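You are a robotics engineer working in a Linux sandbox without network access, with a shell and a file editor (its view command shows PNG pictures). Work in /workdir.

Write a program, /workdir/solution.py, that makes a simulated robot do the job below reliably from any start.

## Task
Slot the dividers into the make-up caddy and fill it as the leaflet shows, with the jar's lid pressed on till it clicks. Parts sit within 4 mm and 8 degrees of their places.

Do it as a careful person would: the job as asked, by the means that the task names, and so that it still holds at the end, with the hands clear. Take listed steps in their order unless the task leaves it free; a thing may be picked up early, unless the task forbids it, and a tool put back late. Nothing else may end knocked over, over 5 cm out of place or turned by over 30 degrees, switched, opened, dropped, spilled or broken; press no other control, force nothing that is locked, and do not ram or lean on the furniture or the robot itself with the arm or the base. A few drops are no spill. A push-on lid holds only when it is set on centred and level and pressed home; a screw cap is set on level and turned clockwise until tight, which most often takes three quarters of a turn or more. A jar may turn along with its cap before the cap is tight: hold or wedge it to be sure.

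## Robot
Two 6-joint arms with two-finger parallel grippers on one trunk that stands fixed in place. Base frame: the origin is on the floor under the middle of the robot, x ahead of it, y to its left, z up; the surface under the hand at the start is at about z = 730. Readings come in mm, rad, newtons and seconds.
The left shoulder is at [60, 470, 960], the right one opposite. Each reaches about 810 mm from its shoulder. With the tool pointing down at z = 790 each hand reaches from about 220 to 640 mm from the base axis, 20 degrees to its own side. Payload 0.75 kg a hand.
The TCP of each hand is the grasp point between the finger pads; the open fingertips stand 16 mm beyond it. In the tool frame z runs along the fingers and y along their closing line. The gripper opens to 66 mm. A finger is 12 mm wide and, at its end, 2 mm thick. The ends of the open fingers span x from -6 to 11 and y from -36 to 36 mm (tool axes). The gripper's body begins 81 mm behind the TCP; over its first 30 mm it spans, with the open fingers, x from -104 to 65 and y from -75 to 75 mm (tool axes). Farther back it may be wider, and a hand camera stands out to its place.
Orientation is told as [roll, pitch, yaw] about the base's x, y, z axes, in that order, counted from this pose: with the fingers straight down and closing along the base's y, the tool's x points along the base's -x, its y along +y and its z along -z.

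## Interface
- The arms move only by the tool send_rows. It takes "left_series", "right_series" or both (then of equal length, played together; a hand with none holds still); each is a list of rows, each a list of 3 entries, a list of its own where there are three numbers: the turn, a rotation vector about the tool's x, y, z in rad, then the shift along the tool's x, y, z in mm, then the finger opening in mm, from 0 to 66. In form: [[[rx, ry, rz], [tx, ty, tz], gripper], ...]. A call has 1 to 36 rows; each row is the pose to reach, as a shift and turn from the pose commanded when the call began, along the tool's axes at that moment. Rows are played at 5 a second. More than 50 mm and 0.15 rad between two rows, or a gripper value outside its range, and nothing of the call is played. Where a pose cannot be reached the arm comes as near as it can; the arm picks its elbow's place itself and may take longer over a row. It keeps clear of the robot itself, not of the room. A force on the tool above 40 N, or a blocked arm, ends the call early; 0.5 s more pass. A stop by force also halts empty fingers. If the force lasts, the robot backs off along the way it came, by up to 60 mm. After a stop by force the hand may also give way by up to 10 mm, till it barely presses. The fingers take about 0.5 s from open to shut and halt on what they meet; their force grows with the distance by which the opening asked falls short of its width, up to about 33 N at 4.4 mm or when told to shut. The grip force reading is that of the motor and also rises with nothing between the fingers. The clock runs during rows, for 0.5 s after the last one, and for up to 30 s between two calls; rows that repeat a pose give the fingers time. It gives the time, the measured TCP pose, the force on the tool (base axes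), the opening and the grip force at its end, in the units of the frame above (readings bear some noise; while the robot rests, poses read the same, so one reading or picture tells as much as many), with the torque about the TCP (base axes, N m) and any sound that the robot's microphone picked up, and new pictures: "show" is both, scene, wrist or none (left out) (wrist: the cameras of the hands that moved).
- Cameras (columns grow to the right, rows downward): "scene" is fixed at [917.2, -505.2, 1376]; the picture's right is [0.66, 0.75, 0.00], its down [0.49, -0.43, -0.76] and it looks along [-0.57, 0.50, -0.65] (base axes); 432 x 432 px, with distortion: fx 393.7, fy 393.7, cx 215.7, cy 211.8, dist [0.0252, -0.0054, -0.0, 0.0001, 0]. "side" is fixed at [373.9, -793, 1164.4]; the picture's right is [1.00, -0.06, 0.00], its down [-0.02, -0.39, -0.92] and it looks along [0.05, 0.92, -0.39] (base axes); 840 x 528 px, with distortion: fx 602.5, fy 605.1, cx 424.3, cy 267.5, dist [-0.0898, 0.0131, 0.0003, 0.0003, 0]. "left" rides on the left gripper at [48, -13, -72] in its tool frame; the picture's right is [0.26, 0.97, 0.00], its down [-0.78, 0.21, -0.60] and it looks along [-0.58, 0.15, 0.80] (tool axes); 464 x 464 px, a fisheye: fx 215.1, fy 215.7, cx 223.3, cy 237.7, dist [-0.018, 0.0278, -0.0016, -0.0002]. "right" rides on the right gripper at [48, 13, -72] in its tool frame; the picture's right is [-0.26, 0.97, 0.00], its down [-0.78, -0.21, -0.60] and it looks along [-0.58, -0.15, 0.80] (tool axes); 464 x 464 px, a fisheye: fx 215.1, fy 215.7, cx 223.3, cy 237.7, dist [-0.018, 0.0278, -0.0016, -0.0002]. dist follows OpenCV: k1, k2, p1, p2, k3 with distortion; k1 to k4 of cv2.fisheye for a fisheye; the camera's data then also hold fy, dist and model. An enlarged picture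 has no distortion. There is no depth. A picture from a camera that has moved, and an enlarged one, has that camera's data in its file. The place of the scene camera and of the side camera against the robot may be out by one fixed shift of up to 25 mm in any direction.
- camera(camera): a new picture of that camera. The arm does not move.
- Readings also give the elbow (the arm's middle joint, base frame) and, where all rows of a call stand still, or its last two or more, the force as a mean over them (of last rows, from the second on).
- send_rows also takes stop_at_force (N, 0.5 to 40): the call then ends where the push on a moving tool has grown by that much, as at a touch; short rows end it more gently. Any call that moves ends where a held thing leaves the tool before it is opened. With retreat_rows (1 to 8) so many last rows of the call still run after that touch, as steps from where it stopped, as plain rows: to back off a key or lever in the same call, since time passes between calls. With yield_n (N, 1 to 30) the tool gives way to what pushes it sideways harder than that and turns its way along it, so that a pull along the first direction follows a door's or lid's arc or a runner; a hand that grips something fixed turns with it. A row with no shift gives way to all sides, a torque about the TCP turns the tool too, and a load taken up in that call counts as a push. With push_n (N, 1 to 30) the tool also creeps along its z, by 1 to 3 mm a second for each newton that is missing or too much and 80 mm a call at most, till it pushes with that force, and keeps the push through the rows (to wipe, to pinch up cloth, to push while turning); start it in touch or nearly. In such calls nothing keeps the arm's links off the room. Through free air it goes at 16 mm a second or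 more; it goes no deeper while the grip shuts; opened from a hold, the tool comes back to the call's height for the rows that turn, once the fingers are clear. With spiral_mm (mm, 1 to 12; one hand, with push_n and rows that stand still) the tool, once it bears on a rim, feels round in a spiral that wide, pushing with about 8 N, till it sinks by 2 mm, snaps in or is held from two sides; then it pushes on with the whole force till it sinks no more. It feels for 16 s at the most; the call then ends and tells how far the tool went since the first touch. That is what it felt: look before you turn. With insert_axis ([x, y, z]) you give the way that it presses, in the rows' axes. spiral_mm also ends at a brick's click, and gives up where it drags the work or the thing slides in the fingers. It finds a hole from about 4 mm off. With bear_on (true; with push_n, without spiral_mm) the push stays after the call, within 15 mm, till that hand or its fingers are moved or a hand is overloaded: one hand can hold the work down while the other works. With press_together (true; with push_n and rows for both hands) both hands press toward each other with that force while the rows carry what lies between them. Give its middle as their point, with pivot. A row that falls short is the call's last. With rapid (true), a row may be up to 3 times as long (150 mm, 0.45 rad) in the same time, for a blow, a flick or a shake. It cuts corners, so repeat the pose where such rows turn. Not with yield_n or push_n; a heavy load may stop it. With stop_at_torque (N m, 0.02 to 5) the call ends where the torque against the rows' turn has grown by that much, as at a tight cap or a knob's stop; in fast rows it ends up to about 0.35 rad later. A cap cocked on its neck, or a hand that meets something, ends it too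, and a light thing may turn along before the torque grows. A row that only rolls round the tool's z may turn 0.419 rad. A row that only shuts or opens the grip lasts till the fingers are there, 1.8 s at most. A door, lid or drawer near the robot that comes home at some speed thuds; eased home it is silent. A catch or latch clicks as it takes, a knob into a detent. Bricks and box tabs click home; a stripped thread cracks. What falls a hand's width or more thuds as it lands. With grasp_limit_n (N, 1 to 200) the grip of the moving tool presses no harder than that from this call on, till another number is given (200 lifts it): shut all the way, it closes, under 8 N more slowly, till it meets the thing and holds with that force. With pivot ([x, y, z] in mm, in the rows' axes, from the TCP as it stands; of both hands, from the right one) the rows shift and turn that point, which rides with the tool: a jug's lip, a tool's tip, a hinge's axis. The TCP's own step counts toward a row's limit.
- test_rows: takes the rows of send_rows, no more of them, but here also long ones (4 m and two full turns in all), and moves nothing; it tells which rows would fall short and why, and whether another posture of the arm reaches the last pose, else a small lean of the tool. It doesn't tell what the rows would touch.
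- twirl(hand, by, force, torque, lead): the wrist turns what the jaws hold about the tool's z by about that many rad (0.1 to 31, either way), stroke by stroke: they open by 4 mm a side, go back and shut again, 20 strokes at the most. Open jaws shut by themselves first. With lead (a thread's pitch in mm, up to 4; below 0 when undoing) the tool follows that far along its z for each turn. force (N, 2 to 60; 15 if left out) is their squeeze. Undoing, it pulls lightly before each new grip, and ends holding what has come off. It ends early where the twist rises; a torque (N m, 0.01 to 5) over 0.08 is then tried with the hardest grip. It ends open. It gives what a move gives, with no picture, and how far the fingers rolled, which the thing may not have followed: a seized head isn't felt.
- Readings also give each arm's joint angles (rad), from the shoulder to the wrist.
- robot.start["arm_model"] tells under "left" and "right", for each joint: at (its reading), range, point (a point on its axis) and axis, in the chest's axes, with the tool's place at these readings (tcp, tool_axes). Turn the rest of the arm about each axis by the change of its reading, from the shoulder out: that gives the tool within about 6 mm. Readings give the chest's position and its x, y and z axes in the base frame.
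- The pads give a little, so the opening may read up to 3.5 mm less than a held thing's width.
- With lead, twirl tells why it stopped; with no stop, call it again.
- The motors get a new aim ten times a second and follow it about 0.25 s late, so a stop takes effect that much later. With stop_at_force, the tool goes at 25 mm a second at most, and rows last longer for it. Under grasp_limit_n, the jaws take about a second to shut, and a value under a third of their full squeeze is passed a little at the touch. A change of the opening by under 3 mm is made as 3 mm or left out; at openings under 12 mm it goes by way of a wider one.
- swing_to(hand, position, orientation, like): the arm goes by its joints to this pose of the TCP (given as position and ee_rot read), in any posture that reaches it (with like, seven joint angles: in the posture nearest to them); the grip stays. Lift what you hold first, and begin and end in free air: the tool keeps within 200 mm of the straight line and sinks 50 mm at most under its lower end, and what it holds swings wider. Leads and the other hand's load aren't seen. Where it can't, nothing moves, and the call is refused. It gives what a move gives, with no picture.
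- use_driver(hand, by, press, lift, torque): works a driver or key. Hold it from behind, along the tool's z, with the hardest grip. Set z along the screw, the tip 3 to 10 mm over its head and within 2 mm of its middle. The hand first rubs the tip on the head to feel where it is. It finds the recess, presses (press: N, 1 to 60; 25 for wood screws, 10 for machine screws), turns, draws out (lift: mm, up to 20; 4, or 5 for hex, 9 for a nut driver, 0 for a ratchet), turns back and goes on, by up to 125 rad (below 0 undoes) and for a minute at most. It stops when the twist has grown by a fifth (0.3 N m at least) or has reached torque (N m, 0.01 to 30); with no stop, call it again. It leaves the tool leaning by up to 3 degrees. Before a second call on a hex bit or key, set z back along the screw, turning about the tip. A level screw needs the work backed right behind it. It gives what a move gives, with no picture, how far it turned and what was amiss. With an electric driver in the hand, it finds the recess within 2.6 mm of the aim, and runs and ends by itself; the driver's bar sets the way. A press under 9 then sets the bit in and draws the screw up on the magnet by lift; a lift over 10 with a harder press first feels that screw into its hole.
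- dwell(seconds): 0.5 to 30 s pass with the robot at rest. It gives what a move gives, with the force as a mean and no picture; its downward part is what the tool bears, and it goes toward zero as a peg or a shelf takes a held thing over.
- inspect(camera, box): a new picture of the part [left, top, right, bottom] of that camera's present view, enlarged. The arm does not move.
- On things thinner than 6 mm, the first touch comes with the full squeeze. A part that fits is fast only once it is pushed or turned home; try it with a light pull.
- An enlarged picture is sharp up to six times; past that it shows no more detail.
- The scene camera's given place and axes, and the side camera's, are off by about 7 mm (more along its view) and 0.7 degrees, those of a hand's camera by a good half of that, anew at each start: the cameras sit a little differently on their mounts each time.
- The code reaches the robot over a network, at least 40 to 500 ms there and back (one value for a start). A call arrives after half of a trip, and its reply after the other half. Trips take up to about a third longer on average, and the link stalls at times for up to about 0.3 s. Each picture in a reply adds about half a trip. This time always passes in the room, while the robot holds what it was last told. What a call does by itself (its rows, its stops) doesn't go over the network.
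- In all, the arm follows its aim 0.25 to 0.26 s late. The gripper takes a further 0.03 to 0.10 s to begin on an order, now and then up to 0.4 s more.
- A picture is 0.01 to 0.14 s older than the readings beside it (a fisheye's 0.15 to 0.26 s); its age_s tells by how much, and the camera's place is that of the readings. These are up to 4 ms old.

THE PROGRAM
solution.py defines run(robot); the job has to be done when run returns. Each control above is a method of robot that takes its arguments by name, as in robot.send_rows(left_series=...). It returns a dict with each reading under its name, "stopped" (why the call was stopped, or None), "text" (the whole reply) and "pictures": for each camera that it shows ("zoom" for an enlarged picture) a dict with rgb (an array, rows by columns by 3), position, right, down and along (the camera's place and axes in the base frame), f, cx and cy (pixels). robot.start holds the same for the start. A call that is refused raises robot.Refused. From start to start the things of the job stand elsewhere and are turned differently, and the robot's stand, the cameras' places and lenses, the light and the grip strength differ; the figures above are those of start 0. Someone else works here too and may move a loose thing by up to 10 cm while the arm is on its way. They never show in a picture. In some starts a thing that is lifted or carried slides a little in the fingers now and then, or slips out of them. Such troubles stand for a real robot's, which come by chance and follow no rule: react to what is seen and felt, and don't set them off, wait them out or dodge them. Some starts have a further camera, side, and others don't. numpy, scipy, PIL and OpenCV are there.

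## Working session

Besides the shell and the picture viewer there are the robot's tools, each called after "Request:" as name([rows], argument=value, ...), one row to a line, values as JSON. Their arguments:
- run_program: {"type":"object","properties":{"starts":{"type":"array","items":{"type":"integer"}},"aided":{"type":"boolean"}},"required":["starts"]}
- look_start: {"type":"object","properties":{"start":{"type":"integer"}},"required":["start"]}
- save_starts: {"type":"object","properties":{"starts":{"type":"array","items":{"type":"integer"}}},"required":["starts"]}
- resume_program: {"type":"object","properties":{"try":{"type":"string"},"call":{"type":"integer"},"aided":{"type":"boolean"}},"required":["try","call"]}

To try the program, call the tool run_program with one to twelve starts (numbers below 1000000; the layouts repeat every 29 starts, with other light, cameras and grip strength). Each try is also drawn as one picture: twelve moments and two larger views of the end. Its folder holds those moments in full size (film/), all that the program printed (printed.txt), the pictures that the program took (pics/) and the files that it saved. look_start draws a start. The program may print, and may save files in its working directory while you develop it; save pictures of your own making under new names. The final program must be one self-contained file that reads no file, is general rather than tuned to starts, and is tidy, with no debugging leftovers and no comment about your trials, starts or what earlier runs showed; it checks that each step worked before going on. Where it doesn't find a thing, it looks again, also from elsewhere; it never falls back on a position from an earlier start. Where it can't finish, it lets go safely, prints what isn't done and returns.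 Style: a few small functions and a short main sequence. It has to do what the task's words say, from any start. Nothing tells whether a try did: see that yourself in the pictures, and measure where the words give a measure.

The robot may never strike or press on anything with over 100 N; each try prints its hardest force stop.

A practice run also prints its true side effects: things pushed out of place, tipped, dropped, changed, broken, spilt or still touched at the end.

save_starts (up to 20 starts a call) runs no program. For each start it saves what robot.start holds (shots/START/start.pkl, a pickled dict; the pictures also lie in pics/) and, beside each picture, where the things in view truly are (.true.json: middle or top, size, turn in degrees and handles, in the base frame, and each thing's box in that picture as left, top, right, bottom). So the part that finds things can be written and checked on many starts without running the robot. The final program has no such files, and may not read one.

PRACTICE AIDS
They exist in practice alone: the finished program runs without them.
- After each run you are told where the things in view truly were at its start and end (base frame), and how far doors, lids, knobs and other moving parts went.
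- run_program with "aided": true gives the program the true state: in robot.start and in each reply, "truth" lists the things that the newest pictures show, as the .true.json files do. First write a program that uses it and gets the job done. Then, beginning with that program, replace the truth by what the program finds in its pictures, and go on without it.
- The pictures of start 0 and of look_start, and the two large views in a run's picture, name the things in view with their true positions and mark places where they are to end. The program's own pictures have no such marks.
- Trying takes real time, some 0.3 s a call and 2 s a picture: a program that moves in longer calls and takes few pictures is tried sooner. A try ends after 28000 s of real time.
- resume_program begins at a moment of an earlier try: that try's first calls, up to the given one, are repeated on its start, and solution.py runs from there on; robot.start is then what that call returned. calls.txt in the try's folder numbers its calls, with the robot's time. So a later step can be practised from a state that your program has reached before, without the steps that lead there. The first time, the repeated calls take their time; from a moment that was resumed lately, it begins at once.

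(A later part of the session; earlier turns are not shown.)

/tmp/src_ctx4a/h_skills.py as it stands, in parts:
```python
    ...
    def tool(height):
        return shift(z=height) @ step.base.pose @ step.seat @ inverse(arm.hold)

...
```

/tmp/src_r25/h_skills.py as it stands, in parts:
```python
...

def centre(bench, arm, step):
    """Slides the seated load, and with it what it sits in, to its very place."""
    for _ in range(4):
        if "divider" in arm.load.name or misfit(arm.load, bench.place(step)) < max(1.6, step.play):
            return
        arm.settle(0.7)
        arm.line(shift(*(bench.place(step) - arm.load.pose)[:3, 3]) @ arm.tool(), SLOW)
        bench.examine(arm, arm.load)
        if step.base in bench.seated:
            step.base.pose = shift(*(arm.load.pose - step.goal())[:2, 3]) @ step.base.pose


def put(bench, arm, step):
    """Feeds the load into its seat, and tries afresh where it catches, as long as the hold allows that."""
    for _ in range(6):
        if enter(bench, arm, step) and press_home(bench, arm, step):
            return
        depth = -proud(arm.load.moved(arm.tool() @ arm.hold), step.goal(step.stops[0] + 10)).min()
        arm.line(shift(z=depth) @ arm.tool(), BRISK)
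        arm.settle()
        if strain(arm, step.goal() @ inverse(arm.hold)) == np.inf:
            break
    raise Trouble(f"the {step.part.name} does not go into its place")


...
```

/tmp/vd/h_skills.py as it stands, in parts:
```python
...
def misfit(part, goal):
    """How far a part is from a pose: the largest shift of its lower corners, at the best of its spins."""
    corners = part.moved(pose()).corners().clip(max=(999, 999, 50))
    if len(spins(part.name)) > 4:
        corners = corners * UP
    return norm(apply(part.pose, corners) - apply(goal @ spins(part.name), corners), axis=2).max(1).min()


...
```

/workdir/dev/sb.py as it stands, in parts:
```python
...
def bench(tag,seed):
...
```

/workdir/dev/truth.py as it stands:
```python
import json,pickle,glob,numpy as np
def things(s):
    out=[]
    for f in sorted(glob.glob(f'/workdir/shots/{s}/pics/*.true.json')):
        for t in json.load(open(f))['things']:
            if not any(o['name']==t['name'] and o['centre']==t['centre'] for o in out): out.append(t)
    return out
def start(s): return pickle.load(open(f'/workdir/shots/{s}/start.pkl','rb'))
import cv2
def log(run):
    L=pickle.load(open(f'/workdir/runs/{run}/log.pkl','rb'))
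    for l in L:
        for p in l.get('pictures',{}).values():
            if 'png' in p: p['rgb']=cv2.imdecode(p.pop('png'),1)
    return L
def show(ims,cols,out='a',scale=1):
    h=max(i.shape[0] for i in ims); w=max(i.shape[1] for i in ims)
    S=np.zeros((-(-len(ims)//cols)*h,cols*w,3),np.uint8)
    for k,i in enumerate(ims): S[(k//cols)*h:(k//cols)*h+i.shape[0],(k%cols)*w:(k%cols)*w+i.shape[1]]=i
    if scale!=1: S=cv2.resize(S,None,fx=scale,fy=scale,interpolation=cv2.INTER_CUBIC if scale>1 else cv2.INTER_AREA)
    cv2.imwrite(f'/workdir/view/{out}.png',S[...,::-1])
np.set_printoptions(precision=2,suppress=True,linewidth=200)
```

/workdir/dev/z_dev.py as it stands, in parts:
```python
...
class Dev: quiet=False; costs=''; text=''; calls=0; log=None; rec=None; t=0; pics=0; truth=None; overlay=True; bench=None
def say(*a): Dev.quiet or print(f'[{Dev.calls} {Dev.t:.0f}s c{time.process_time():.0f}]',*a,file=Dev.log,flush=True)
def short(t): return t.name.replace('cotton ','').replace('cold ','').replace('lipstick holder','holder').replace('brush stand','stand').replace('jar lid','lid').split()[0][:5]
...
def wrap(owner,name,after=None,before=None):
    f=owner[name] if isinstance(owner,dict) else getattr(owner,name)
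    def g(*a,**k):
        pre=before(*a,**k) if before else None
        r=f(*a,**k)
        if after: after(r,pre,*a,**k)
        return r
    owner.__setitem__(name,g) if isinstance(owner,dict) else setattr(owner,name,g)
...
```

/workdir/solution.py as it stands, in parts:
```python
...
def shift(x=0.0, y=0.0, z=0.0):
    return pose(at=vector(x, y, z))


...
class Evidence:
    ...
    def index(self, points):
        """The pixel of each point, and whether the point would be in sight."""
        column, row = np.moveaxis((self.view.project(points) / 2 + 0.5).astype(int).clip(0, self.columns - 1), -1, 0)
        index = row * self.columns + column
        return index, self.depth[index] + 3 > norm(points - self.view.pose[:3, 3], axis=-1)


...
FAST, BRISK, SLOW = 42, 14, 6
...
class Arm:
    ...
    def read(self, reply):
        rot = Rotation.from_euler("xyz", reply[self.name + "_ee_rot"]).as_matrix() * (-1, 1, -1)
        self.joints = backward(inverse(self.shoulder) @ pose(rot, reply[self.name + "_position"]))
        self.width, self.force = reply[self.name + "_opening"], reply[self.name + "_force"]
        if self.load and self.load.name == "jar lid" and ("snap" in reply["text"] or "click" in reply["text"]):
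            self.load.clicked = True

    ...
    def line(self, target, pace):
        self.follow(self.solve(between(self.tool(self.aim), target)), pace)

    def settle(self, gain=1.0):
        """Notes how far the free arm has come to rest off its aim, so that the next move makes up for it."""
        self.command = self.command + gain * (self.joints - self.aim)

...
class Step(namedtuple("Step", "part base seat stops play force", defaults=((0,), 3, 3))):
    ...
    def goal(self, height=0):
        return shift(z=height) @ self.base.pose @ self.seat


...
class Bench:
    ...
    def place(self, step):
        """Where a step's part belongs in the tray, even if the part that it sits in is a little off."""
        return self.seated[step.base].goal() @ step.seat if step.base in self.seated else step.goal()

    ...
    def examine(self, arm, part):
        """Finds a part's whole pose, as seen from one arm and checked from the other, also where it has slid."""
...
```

```bash
cd /workdir/runs; for r in 020_start191 021_start271 021_start274 021_start282 023_start321 021_start268 019_start154; do echo == $r; grep -E "DONE (gold|lipstick|toner)" $r/log.txt | cut -c1-120; done; grep -c . 025_start382/calls.txt
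```

```text
== 020_start191
[188 378s c91] DONE toner bottle in tray [ 1.   1.3 -0. ] tray [-3.  47.4]
[350 688s c131] DONE lipstick holder in tray [ 0.3  1.  -0. ] tray [-3.6 47.1]
[482 962s c180] DONE gold lipstick in lipstick holder [ 0.2  0.2 -0. ] tray [-4.6 47.5]
[516 1030s c190] DONE gold lipstick in lipstick holder [ 0.7  0.1 -0. ] tray [-4.3 47.3]
[551 1095s c199] DONE gold lipstick in lipstick holder [-0.7  0.1  0. ] tray [-4.4 47.6]
[594 1167s c212] DONE gold lipstick in lipstick holder [-0.9  0.8  0. ] tray [-3.9 47.2]
== 021_start271
[66 165s c59] DONE gold lipstick in board [-2.4  0.3 -0. ] tray [-0.6 45.7]
[217 450s c85] DONE toner bottle in tray [ 1.2 -0.2  0. ] tray [ 0.5 46.5]
[389 773s c125] DONE lipstick holder in tray [ 0.9  0.1 -0. ] tray [ 0.6 46.5]
[495 978s c154] DONE gold lipstick in lipstick holder [-0.7 -0.2 -0. ] tray [ 1.5 46.4]
[538 1050s c167] DONE gold lipstick in lipstick holder [-0.1  0.5  0. ] tray [ 1.9 46.4]
[564 1095s c175] DONE gold lipstick in lipstick holder [-0.5 -0.4 -0. ] tray [ 1.9 46.6]
[600 1169s c183] DONE gold lipstick in lipstick holder [0.7 0.6 0. ] tray [ 2.2 46.8]
[644 1245s c196] DONE gold lipstick in lipstick holder [0.8 0.7 0. ] tray [ 2.8 46.6]
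[679 1300s c207] DONE gold lipstick in lipstick holder [-0.3 -0.4 -0. ] tray [ 2.6 46.5]
[708 1348s c216] DONE gold lipstick in lipstick holder [-0.5 -0.  -0. ] tray [ 2.9 46.3]
== 021_start274
[45 125s c57] DONE gold lipstick in board [0.  2.3 0. ] tray [-0.1 45.5]
[90 238s c66] DONE gold lipstick in board [1.9 2.7 0. ] tray [-0.7 45.2]
[327 734s c108] DONE toner bottle in tray [-0.5 -0.   0. ] tray [-1.3 47.3]
[508 1105s c145] DONE lipstick holder in tray [ 0.4 -1.3  0. ] tray [-0.6 47.7]
[627 1348s c173] DONE gold lipstick in lipstick holder [-0.2  0.6  0. ] tray [-0.3 47.9]
[668 1429s c184] DONE gold lipstick in lipstick holder [ 1.   0.1 -0. ] tray [-0.6 47.1]
[703 1502s c192] DONE gold lipstick in lipstick holder [ 0.4  0.9 -0. ] tray [-0.4 47.7]
[726 1553s c197] DONE gold lipstick in lipstick holder [-0.7 -0.4  0. ] tray [-1.2 47.7]
[775 1639s c209] DONE gold lipstick in lipstick holder [ 0.4  0.5 -0. ] tray [-0.2 47.4]
[804 1688s c218] DONE gold lipstick in lipstick holder [-0.3 -0.3  0. ] tray [-0.3 47.4]
== 021_start282
[60 143s c62] DONE toner bottle in board [0.4 0.1 0. ] tray [-0.2 45.7]
[88 199s c66] DONE gold lipstick in board [-0.2 -1.1  0. ] tray [-0.6 44.7]
[115 255s c69] DONE gold lipstick in board [-2.3  0.9 -0. ] tray [-0.3 45. ]
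[316 662s c99] DONE toner bottle in tray [-1.5  0.5  0. ] tray [-4.9 47.3]
[504 1014s c134] DONE lipstick holder in tray [ 0.5 -0.5  0. ] tray [-5.5 47.9]
[616 1213s c165] DONE gold lipstick in lipstick holder [ 0.3  0.7 -0. ] tray [-6.  47.3]
[673 1310s c181] DONE gold lipstick in lipstick holder [ 0.2  0.2 -0. ] tray [-6.2 47. ]
[693 1346s c186] DONE gold lipstick in lipstick holder [-0.1 -0.8  0. ] tray [-5.9 46.9]
[742 1427s c200] DONE gold lipstick in lipstick holder [-0.6  0.2  0. ] tray [-5.9 47. ]
[789 1500s c212] DONE gold lipstick in lipstick holder [-0.2 -0.3  0. ] tray [-5.3 47.2]
== 023_start321
[164 334s c69] DONE toner bottle in tray [ 0.1 -0.3  0. ] tray [-0.  46.2]
[602 1315s c237] DONE lipstick holder in tray [ 0.6  0.6 -0. ] tray [-0.4 45.8]
[738 1605s c278] DONE gold lipstick in lipstick holder [-0.4 -0.1  0. ] tray [-0.3 46. ]
[785 1684s c292] DONE gold lipstick in lipstick holder [ 0.1  0.5 -0. ] tray [ 0.2 45.3]
[816 1735s c301] DONE gold lipstick in lipstick holder [ 0.7 -0.1 -0. ] tray [ 0. 45.]
[837 1776s c308] DONE gold lipstick in lipstick holder [-0.8 -0.9  0. ] tray [-0.1 44.9]
[884 1852s c320] DONE gold lipstick in lipstick holder [ 0.2  0.3 -0. ] tray [ 0.3 45.8]
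[920 1914s c332] DONE gold lipstick in lipstick holder [-0.1 -0.5  0. ] tray [ 1.  45.8]
== 021_start268
[246 520s c81] DONE toner bottle in tray [ 0.8  2.  -0. ] tray [-2.1 50.5]
[445 898s c122] DONE lipstick holder in tray [ 0.   0.6 -0. ] tray [-2.9 50.4]
[565 1122s c151] DONE gold lipstick in lipstick holder [-0.5 -0.8  0. ] tray [-2.9 50.5]
[609 1211s c161] DONE gold lipstick in lipstick holder [-0. -1.  0.] tray [-2.9 50.1]
[648 1287s c172] DONE gold lipstick in lipstick holder [-0.8 -0.5  0. ] tray [-2.9 50.8]
[715 1421s c190] DONE gold lipstick in lipstick holder [-0.5 -0.6  0. ] tray [-2.3 50.8]
== 019_start154
[64 211s c79] DONE gold lipstick in board [-0.1 -0.1 -0. ] tray [ 0.5 44.9]
[227 546s c104] DONE toner bottle in tray [-1.  -0.4 -0. ] tray [ 0.8 50.8]
[412 930s c143] DONE lipstick holder in tray [-0.5  1.  -0. ] tray [ 0.8 50.9]
[513 1145s c166] DONE gold lipstick in lipstick holder [ 0.2  0.2 -0. ] tray [ 1.1 50.7]
[551 1223s c174] DONE gold lipstick in lipstick holder [ 1.  -0.8  0. ] tray [ 1.2 50.4]
[588 1298s c182] DONE gold lipstick in lipstick holder [-0.2 -0.7  0. ] tray [ 1.2 50.5]
[622 1368s c191] DONE gold lipstick in lipstick holder [ 0.8 -0.   0. ] tray [ 1.9 50.7]
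653
```

```bash
cd /workdir/dev; cat lab.py; cat replay.py | head -60; cat st.py | head -40
```

```text
import os; os.environ['OPENBLAS_NUM_THREADS']='1'
import glob,time,sys
from truth import *
import truth
for _f in sorted(glob.glob(os.environ.get('SRC','/workdir/src')+'/*.py')): exec(compile(open(_f).read(),_f,'exec'))
def campose(c): return pose(np.c_[c['right'],c['down'],c['along']],c['position'])
def ortho(T): return pose(Rotation.from_matrix(T[:3,:3]).as_matrix(),T[:3,3])
def true_board(T):
    A=[];B=[]
    for t in T:
        loc={'handle divider':(-318,0),'jar lid':(275,10),'blusher brush':(325,115),'purple work board':(0,0),'caddy tray':(0,45)}.get(t['name'])
        if loc: A.append(loc);B.append(t['centre'][:2])
    A=np.array(A)@[1,1j];B=np.array(B)@[1,1j]
    r=np.sum((B-B.mean())*np.conj(A-A.mean())); r/=abs(r); c=B.mean()-r*A.mean()
    return shift(c.real,c.imag,740)@turn(z=np.angle(r))
def true_things(s):
    T=truth.things(s); B=true_board(T)
    out=[Thing('board',SHAPES['board'],B),Thing('tray',SHAPES['tray'],B@shift(0,45,0))]
    for t in T:
        if t['name'] in SHAPES and t['tilt']==0:
            out.append(Thing(t['name'],SHAPES[t['name']],shift(*t['centre'][:2],t['foot_top_z'][0])@turn(z=t['yaw']*DEG)))
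    for t in out: t.cov=spread((.4,.4,.02),(.02,.02,.3))
    out[0].cov=spread(.01,.001)
    return out,[Thing('table',SHAPES['table'],B)]
def draw(view,things,others,k=2):
    im=cv2.resize(view.rgb,None,fx=k,fy=k,interpolation=cv2.INTER_CUBIC)
    e=Edges(view,things,others,3); p,m,w=e.match(things,0.9)
    for u,ww in zip(e.pixels,w): cv2.circle(im,tuple((((u+.5)*k-.5)*16).round().astype(int).tolist()),16,(0,255,0) if ww>0.12 else (255,0,0),-1,cv2.LINE_AA,4)
    return im
"""replay a recorded run through the current code as far as calls agree: from replay import *"""
from world import *
import pickle
def records(run):
    out=[]
    with open(f'/workdir/runs/{run}/rec.pkl','rb') as f:
        while True:
            try: out.append(pickle.load(f))
            except EOFError: return out
def unpack(r):
    r=dict(r); r['pictures']={k:{**p,'rgb':cv2.imdecode(p['png'],1)} for k,p in r['pictures'].items()}; return r
class Replay:
    class Refused(Exception): pass
    def __init__(s,run): s.R=records(run); s.start=unpack(s.R[0][2]); s.i=0
    def __getattr__(s,name):
        def call(**kw):
            s.i+=1; assert s.R[s.i][0]==name,(s.i,name,s.R[s.i][0]); return unpack(s.R[s.i][2])
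        return call
time.sleep=lambda s:None
np.set_printoptions(precision=1, suppress=True, linewidth=220)
"""loading saved benches with the current code"""
from replay import *
import io,lab
def revive(f,robot=None):
    class Loader(pickle.Unpickler):
        def persistent_load(s,n): return robot if n=='ROBOT' else None if n=='NONE' else getattr(lab,n)
    o=Loader(f).load(); b=o[0] if isinstance(o,tuple) else o
    for t in b.scenery+b.fixtures+b.parts: at=t.pose; t.__dict__.pop('skin',0); t.__dict__.pop('feelers',0); t.__init__(t.name,SHAPES[t.name],at)
    if not hasattr(b,'steps'): b.steps=[b.seated[s.part] if s.part in b.seated and b.seated[s.part].base is not b.board else s for s in leaflet_steps(b.tray,b.parts)]; b.close_ups=[]
    return o
def light(run): f=f'/tmp/light_{run}.npy'; return np.load(f) if os.path.exists(f) else np.zeros(3)
def state(run,n,robot=None):
    b=revive(open(f'/workdir/runs/{run}/state{n}.pkl','rb'),robot); b.__dict__.setdefault('light',light(run)); return b
def states(run): return sorted(int(f.split('state')[-1][:-4]) for f in glob.glob(f'/workdir/runs/{run}/state*.pkl'))
def runs(p): return sorted(os.path.basename(d) for d in glob.glob(f'/workdir/runs/{p}*'))
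class Tape:
    """a robot that plays a record back from call i on, whatever moves are asked for"""
    class Refused(Exception): pass
    def __init__(s,run,i=0): s.R=records(run); s.start=unpack(s.R[0][2]); s.i=i
    def send_rows(s,**kw):
        j=s.i
        while j+1<len(s.R) and s.R[j+1][0]=='send_rows': j+=1
        return next(s.R[k][2] for k in range(j,-1,-1) if s.R[k][0] in ('send_rows','start'))
    def camera(s,camera,box=None):
        s.i+=1
        while s.R[s.i][0]=='send_rows': s.i+=1
        assert s.R[s.i][1]['camera']==camera; return unpack(s.R[s.i][2])
    inspect=camera
def spy(name):
    calls=[]; f=getattr(lab,name)
    def g(*a,**k): r=f(*a,**k); calls.append((a,r)); return r
    setattr(lab,name,g); return calls
```

```bash
cd /workdir/runs; awk -F'[][ ]' '$2>=628 && $2<=712' 021_start271/log.txt | grep -v "look " | cut -c1-190 | grep -E "exam|DONE|MOVE|HOME|ENTER|grasp|w 1[0-9]\.|w 20\." | head -70
```

```text
[628 1225s c191]   exam 0.71/120 0.92/109 [-0.4 -0.8 -0.7][-0.9  0.4 -0.1] part at [-86.2  -1.4  32.3] tilt [0.  0.7] yaw -0.9
[628 1225s c191]  HOME True
[629 1229s c191]    l 4r at [-89.7  -4.3  94.4] off [-1.  -0.   0.5][-0.1  0.1  0.1] F [ 7.  -7.5 -3.8] w 18.4
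[631 1229s c192]   exam 0.89/121 0.78/110 [-2.1 -1.5  0.2][-2.4  3.1 -0. ] part at [-90.8  -5.6  32.7] tilt [3.3 3.1] yaw -0.9
[632 1232s c192]    l 4r at [-85.7  -2.   94.4] off [0.5 0.4 0.8][ 0.2  0.  -0.1] F [-6.   6.7  1.6] w 18.4
[634 1232s c193]   exam 0.68/119 0.91/109 [ 1.9  1.6 -0.5][ 2.2 -2.9 -0.1] part at [-85.   -1.8  32.2] tilt [0.4 0.8] yaw -1.0
[635 1236s c193]    l 4r at [-88.   -4.6  94. ] off [ 0.6 -0.2  0.1][ 0.  -0.  -0.2] F [ 7.8 -6.9 -3.2] w 18.4
[637 1236s c194]   exam 0.89/119 0.78/114 [-1.8 -1.6  0.5][-2.3  2.8  0. ] part at [-88.9  -5.8  32.5] tilt [3.1 3.1] yaw -1.2
[638 1239s c194]    l 4r at [-86.2  -2.8  94.5] off [ 0.2 -0.1  0.8][-0. -0. -0.] F [-6.7  6.1  2.2] w 18.4
[640 1239s c195]   exam 0.76/118 0.89/109 [ 1.2  1.4 -0.3][ 2.1 -2.   0. ] part at [-85.9  -2.8  32.4] tilt [1.2 0.9] yaw -1.1
[644 1245s c196]   exam 0.84/97 0.84/153 [ 1.2  0.4 -0.2][ 0.4 -1.4  1.3] part at [-84.7  -2.4  32.2] tilt [-0.2  0.5] yaw 0.1
[644 1245s c196] DONE gold lipstick in lipstick holder [0.8 0.7 0. ] tray [ 2.8 46.6]
[644 1245s c196] MOVE gold lipstick to lipstick holder
[644 1245s c198]  grasp gold lipstick cost 3.1 left Grip(x=0, z=53, width=20, opening=30) lean 24
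[651 1265s c199]    l 3r at [-86.5  -3.9  94.4] off [-0.3 -0.4 -0.7][ 0.1 -0.1 -0. ] F [ 0.5 -1.3  4.3] w 18.4
[654 1272s c199]    l 3r at [-86.7  -3.5  94.4] off [-0.3 -0.5  0.7][0.3 0.1 0.2] F [-3.9  4.5  2.9] w 18.4
[655 1274s c199]    l 3r at [-86.7  -3.5  94.4] off [-0.3 -0.5  0.7][0.4 0.2 0.2] F [-4.5  4.4  3.5] w 18.4
[657 1274s c200]   exam 0.79/119 0.88/113 [-0.3 -0.7  2. ][-0.3  0.9  0. ] part at [-86.3  -2.8  33.7] tilt [ 1.1 -0. ] yaw 0.6
[658 1277s c201]    l 4r at [-86.5  -2.3  94.7] off [0.9 0.4 2.8][ 0.4 -0.  -0.1] F [ 4.3 -5.2  4. ] w 18.4
[659 1279s c201]    l 3r at [-86.8  -2.4  94.6] off [0.6 0.3 2.7][ 0.7 -0.3  0.2] F [ 1.4 -1.1  4.6] w 18.4
[660 1280s c201]    l 3r at [-86.7  -2.4  94.7] off [0.7 0.3 2.8][ 0.7 -0.2  0.1] F [ 2.3 -1.4  6.6] w 18.4
[661 1282s c201]    l 3r at [-86.8  -2.5  94.6] off [0.6 0.2 2.7][ 0.7 -0.2 -0. ] F [ 0.1 -0.8  0.7] w 18.4
[663 1282s c201]   exam 0.82/118 0.87/116 [-0.9 -0.8 -0. ][-0.6  0.8 -0. ] part at [-85.6  -2.   33.7] tilt [ 0.6 -0.1] yaw -0.0
[663 1282s c202]  HOME True
[664 1285s c202]    l 3r at [-88.3  -4.3  94.5] off [0.5 0.3 1.7][ 0.1 -0.1  0. ] F [ 7.9 -6.8 -1.5] w 18.4
[666 1285s c202]   exam 0.84/118 0.87/114 [0.2 0.1 0. ][-0.1  0.  -0. ] part at [-86.8  -3.3  33.6] tilt [ 0.5 -0.1] yaw -0.0
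[667 1288s c203]    l 2r at [-88.4  -4.3  94.7] off [0.7 0.5 1.7][ 0.2 -0.1 -0.1] F [ 3.9 -4.8  3. ] w 18.4
[669 1288s c204]   exam 0.83/119 0.91/115 [ 0.1  0.1 -0.1][ 0. -0.  0.] part at [-86.8  -3.1  33.5] tilt [ 0.3 -0.3] yaw -0.1
[670 1291s c204]    l 2r at [-88.5  -4.4  94.7] off [0.8 0.7 1.6][ 0.1 -0.1  0. ] F [ 5.3 -6.2  4. ] w 18.4
[672 1291s c205]   exam 0.85/119 0.89/114 [ 0.   0.1 -0. ][ 0. -0. -0.] part at [-86.7  -3.   33.5] tilt [ 0.2 -0.5] yaw -0.1
[673 1294s c205]    l 2r at [-88.7  -4.5  94.6] off [0.9 0.9 1.5][ 0.3 -0.2  0.1] F [ 5.  -6.5  4.7] w 18.4
[675 1294s c206]   exam 0.79/119 0.91/116 [ 0.2  0.2 -0.2][ 0.  -0.1 -0. ] part at [-86.5  -2.6  33.2] tilt [-0.1 -0.8] yaw -0.1
[679 1300s c207]   exam 0.88/94 0.87/175 [ 1.1  0.5 -1. ][-1.2 -0.1 -0.3] part at [-85.3  -2.1  32.2] tilt [-0.2  0.5] yaw -0.4
[679 1300s c207] DONE gold lipstick in lipstick holder [-0.3 -0.4 -0. ] tray [ 2.6 46.5]
[679 1300s c207] MOVE gold lipstick to lipstick holder
[679 1300s c209]  grasp gold lipstick cost 2.8 left Grip(x=0, z=53, width=20, opening=30) lean 24
[686 1320s c210]    l 3r at [-85.2  -2.9  93.4] off [ 0.6 -0.8 -1.6][-0.4  0.1  0. ] F [-1.2  0.9  2.6] w 18.7
[689 1328s c211]    l 3r at [-83.9  -1.5  93.7] off [1.  0.8 0.3][-0.2 -0.2 -0.4] F [-7.3  7.6  1.4] w 18.4
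[690 1329s c211]    l 3r at [-83.9  -1.5  93.7] off [1.  0.8 0.3][-0.2 -0.2 -0.4] F [-7.6  7.5  1.5] w 18.4
[692 1329s c211]   exam 0.87/116 0.93/95 [-1.5 -1.4  1.3][-2.6  1.9  0. ] part at [-84.7  -2.5  32.6] tilt [1.7 2.8] yaw -0.7
[692 1329s c212]  HOME True
[693 1333s c212]    l 5r at [-86.7  -2.8  93.9] off [0.2 0.  0.4][0.  0.1 0.3] F [ 6.9 -8.6 -2.5] w 18.4
[695 1333s c212]   exam 0.83/117 0.89/92 [ 0.1 -0.5  0. ][-0.4  0.1  0. ] part at [-87.6  -4.6  32.3] tilt [2.  3.2] yaw -0.4
[696 1336s c213]    l 4r at [-86.1  -2.3  94.4] off [0.4 0.2 0.9][ 0.3 -0.1 -0.2] F [-4.3  4.9  0.1] w 18.4
[698 1336s c213]   exam 0.85/117 0.91/94 [ 0.1 -0.1  0. ][-0.1 -0.1 -0. ] part at [-86.9  -3.8  32.8] tilt [1.7 3. ] yaw -0.6
[699 1339s c214]    l 3r at [-86.9  -3.2  93.7] off [-0.1 -0.4  0.1][0. 0. 0.] F [ 7.7 -6.2  0.1] w 18.4
[701 1339s c214]   exam 0.86/117 0.88/92 [-0.2 -0.1  0.2][-0.1  0.3 -0. ] part at [-87.9  -4.6  32.2] tilt [2.  3.1] yaw -0.6
[702 1342s c214]    l 3r at [-86.9  -3.2  94. ] off [-0.3 -0.5  0.4][0.  0.1 0. ] F [-3.3  3.2  0.9] w 18.4
[704 1342s c215]   exam 0.85/117 0.87/92 [ 0.1 -0.1  0. ][-0.1 -0.2  0. ] part at [-87.8  -4.8  32.3] tilt [1.9 3.1] yaw -0.6
[708 1348s c216]   exam 0.80/97 0.87/166 [ 1.6  2.7 -0.3][ 2.6 -2.2  0.3] part at [-86.2  -2.1  32. ] tilt [-0.3  0.5] yaw -0.2
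[708 1348s c216] DONE gold lipstick in lipstick holder [-0.5 -0.  -0. ] tray [ 2.9 46.3]
```

```bash
cd /workdir/runs; awk -F'[][ ]' '$2>=626 && $2<=644' 021_start271/log.txt | grep "look " | sed 's/\[[^]]*\]\[[^]]*\]//' | cut -c1-200; echo; for r in 021_start274 023_start321; do grep -n "MOVE gold" $r/log.txt | tail -3; done; awk -F'[][ ]' '$2>=868 && $2<=920' 023_start321/log.txt | cut -c1-190 | grep -E "exam|DONE|MOVE|HOME|ENTER|grasp|w 1[0-9]\.|w 20\.|holde" | sed 's/off \[[^]]*\]\[[^]]*\]//' | head -50
```

```text
[627 1225s c190]   look l 0.90/728  
[628 1225s c191]   look r zoom 0.86/849  
[630 1229s c191]   look l 0.91/703  holde 0.83/108[-1.  -1.4  0. ] gold 0.86/41[-1.  -1.4  0. ] gold 0.91/44[-1.  -1.4  0. ] gold 0.85/46[-1.  -1.4  0. ]
[631 1229s c192]   look r zoom 0.87/835  blush 0.97/37[-1.  -0.8 -0. ] stand 0.68/40[-1.  -0.8 -0. ]
[633 1232s c192]   look l 0.91/734  holde 0.73/131[5.  3.5 0. ] gold 0.86/41[1.9 0.9 0. ] gold 0.93/45[1.9 0.6 0. ] gold 0.86/49[2.2 0.9 0. ]
[634 1232s c193]   look r zoom 0.85/861  
[636 1236s c193]   look l 0.91/721  holde 0.74/119[-0.9 -1.2 -0. ] gold 0.85/46[-0.9 -1.1 -0. ] gold 0.89/43[-0.9 -1.1 -0. ] gold 0.84/43[-0.9 -1.1 -0. ]
[637 1236s c194]   look r zoom 0.87/850  
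[639 1239s c194]   look l 0.91/724  holde 0.74/129[3.  2.8 0. ]
[640 1239s c195]   look r zoom 0.87/870  
[643 1245s c195]   look l 0.90/1016  
[644 1245s c196]   look r zoom 0.87/1022  

945:[703 1502s c192] MOVE gold lipstick to lipstick holder
975:[726 1553s c197] MOVE gold lipstick to lipstick holder
1040:[775 1639s c209] MOVE gold lipstick to lipstick holder
1082:[816 1735s c301] MOVE gold lipstick to lipstick holder
1110:[837 1776s c308] MOVE gold lipstick to lipstick holder
1173:[884 1852s c320] MOVE gold lipstick to lipstick holder
[868 1836s c315]   exam 0.87/117 0.81/87 [-0.4 -1.1  0.1][-1.3  0.8 -0. ] part at [-60.5  -3.5  32.4] tilt [1.1 1.1] yaw 1.3
[868 1836s c315]  HOME True
[869 1839s c315]    l 4r at [-60.2  -4.4  95.1]  F [ 5.9 -7.6 -4.7] w 18.4
[871 1839s c316]   exam 0.85/115 0.90/86 [-0.4 -0.3  0. ][ 0.2  0.3 -0. ] part at [-61.2  -3.7  32.6] tilt [1.3 0.9] yaw 1.3
[872 1842s c316]    l 3r at [-59.6  -4.9  95.2]  F [-2.8  5.5 -1. ] w 18.4
[873 1842s c317]   look l 0.88/882 [0.1 0.1 0.1][ 0.  -0.1 -0. ] short 0.60/51 holde 0.85/148[0.9 1.  0. ]
[874 1842s c317]   exam 0.87/113 0.89/88 [-0.1  0.1 -0. ][-0.2  0.3 -0. ] part at [-60.3  -4.   32.8] tilt [1.4 1.2] yaw 1.4
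[875 1845s c317]    l 3r at [-60.2  -5.3  94.9]  F [ 3.5 -6.1  0.8] w 18.4
[877 1845s c318]   exam 0.85/110 0.91/91 [-0.1  0.1  0.1][-0.   0.2  0. ] part at [-61.   -4.1  32.4] tilt [1.3 0.9] yaw 1.4
[878 1848s c318]    l 2r at [-60.4  -5.4  95. ]  F [ 6.3 -7.6  0.9] w 18.4
[879 1848s c318]   look l 0.86/889 [ 0.  -0.   0.1][-0. -0. -0.] short 0.44/51 holde 0.86/150[0.8 1.1 0. ]
[880 1848s c319]   exam 0.82/109 0.92/89 [0.  0.1 0.1][0.2 0.  0. ] part at [-61.   -4.1  32.5] tilt [1.2 0.7] yaw 1.7
[883 1852s c319]   look l 0.90/1151 [ 0.3 -0.2 -0.3][ 0.1  0.1 -0. ] short 0.57/39 holde 0.97/133[0.8 1.5 0. ] gold 0.74/91[ 0.8  1.5 -0.5]
[884 1852s c320]   exam 0.78/89 0.86/154 [ 1.5  1.5 -0.4][ 0.2 -1.7 -0.2] part at [-59.5  -2.6  32.1] tilt [-0.5  0.5] yaw 1.4
[884 1852s c320] DONE gold lipstick in lipstick holder [ 0.2  0.3 -0. ] tray [ 0.3 45.8]
[884 1852s c320] MOVE gold lipstick to lipstick holder
[884 1852s c322]  grasp gold lipstick cost 2.8 left Grip(x=0, z=53, width=20, opening=30, edgewise=False) lean 24
[891 1872s c322]    l 3r at [-287.2 -113.6   63.8]  F [ 0.2 -0.8  4.1] w 18.4
[892 1874s c322]    l 6r at [-286.2 -113.4   85.7]  F [ 0.5  1.  -7.2] w 18.4
[893 1881s c322]    l 34r at [-89.7  -3.1 182.8]  F [-0.1  0.8  3.4] w 18.4
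[897 1887s c323]   exam 0.83/144 0.87/209 [ 0.3  0.1 -2. ][ 0.2 -0.1 -0.2] part at [-88.5  -1.9 116.8] tilt [-0.1 -0.3] yaw 1.8
[898 1891s c324]    l 9r at [-90.   -4.2 127.8]  F [ 1.1 -1.2  3.4] w 18.4
[900 1891s c325]   exam 0.70/131 0.80/135 [-0.1  0.3 -0.3][ 0.5  0.1 -0. ] part at [-88.9  -3.1  61.1] tilt [-0.2 -0.5] yaw 1.6
[901 1895s c325]    l 4r at [-90.4  -4.4 116.7]  F [-2.   0.2  3.3] w 18.4
[903 1895s c326]   exam 0.75/116 0.87/102 [0.2 0.  0.3][-0.2 -0.2  0. ] part at [-89.7  -4.3  50.6] tilt [0.1 0.4] yaw 2.1
[904 1898s c326]    l 5r at [-89.3  -4.6 109.5]  F [ 1.9 -0.3  4.6] w 18.4
[906 1898s c327]   exam 0.81/109 0.80/90 [-1.1 -0.5 -0.4][-0.5  1.9 -0. ] part at [-89.8  -4.6  42.8] tilt [1.9 0.4] yaw 1.4
[906 1898s c327]  ENTER True
[907 1902s c327]    l 5r at [-89.5  -4.5  98.2]  F [-0.4 -0.8  5.4] w 18.4
[908 1903s c327]    l 3r at [-89.4  -4.5  98.2]  F [-0.4 -1.   5.9] w 18.4
[909 1903s c328]   look l 0.89/640 [-0.3  0.1  0.2][ 0.  -0.1 -0. ] holde 0.69/101[1.2 0.6 0. ] gold 0.86/42[1.  0.7 0. ] gold 0.83/47[1.3 0.7 0. ]
[910 1903s c329]   exam 0.79/112 0.77/78 [0.  0.5 0.5][ 0.6 -0.4 -0. ] part at [-87.8  -3.8  32.5] tilt [-0.5 -0.4] yaw 1.8
[910 1903s c329]  HOME True
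[911 1906s c329]    l 3r at [-89.7  -3.7  98.6]  F [ 6.4 -6.  -1.7] w 18.4
[913 1906s c330]   exam 0.87/112 0.71/78 [-0.2 -0.3 -0.1][-0.4  0.6 -0. ] part at [-88.   -3.1  32.6] tilt [-0.  -0.2] yaw 1.7
[914 1909s c330]    l 3r at [-90.6  -4.7  98.5]  F [ 7.1 -5.9  1. ] w 18.4
[916 1909s c331]   exam 0.83/114 0.78/79 [-0.2 -0.  -0.2][-0.5  0.6 -0. ] part at [-89.   -4.1  32.3] tilt [0.3 0.1] yaw 1.7
[919 1914s c332]   look l 0.85/928 [ 0.1 -0.2  0. ][-0. -0. -0.] holde 0.76/92[1.4 0.7 0. ] gold 0.52/63 gold 0.76/94[ 1.4  0.7 -0.3]
[920 1914s c332]   exam 0.67/96 0.91/116 [ 2.   0.1 -0.4][ 0.1 -0.8  0.8] part at [-86.9  -3.9  31.9] tilt [-0.5  0. ] yaw 2.4
[920 1914s c332] DONE gold lipstick in lipstick holder [-0.1 -0.5  0. ] tray [ 1.  45.8]
```

```bash
cd /workdir; cp solution.py /tmp/solution_r25.py; python - <<'EOF'
p='src/h_skills.py'; s=open(p).read()
a=s.index('def centre('); b=s.index('def put(')
s=s[:a]+'''def centre(bench, arm, step):
    """Slides the seated load, or by way of it the part that it sits in, to its very place."""
    step = bench.seated.get(step.base, step)
    for _ in range(4):
        way = (step.goal() - step.part.pose)[:3, 3]
        if "divider" in step.part.name or norm(way[:2]) < step.play:
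            return
        arm.settle(0.7)
        arm.line(shift(*way) @ arm.tool(), SLOW)
        bench.examine(arm, arm.load)


'''+s[b:]
open(p,'w').write(s)
EOF
cat > dev/x_centre.py <<'EOF'
def _way(b,arm,step):
    s=b.seated.get(step.base,step); return Dev.calls,(s.goal()-s.part.pose)[:2,3]
wrap(globals(),'centre',lambda r,pre,b,arm,step:say('CENTRE',short(step.part),step.base.name,'n',(Dev.calls-pre[0])//3,'from',pre[1],'to',_way(b,arm,step)[1]),_way)
wrap(globals(),'leave',lambda r,pre,b,arm,step:say('LEFT',short(step.part),_way(b,arm,step)[1],'misfit %.1f'%misfit(step.part,b.place(step))))
EOF
dev/build.sh dev "" dev/x_centre.py; tail -8 solution.py
df -h /workdir | tail -1
```

```text
        Bench.__init__=init; Dev.calls=int(RESUME.split('state')[-1][:-4])
    try: real_run(robot)
    except Exception: say(traceback.format_exc()); print(traceback.format_exc()[-600:])
    print(f'calls {Dev.calls} t {Dev.t:.0f} cpu {time.process_time():.0f}')
def _way(b,arm,step):
    s=b.seated.get(step.base,step); return Dev.calls,(s.goal()-s.part.pose)[:2,3]
wrap(globals(),'centre',lambda r,pre,b,arm,step:say('CENTRE',short(step.part),step.base.name,'n',(Dev.calls-pre[0])//3,'from',pre[1],'to',_way(b,arm,step)[1]),_way)
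wrap(globals(),'leave',lambda r,pre,b,arm,step:say('LEFT',short(step.part),_way(b,arm,step)[1],'misfit %.1f'%misfit(step.part,b.place(step))))
/dev/vda        252G   39G   43G  48% /
```

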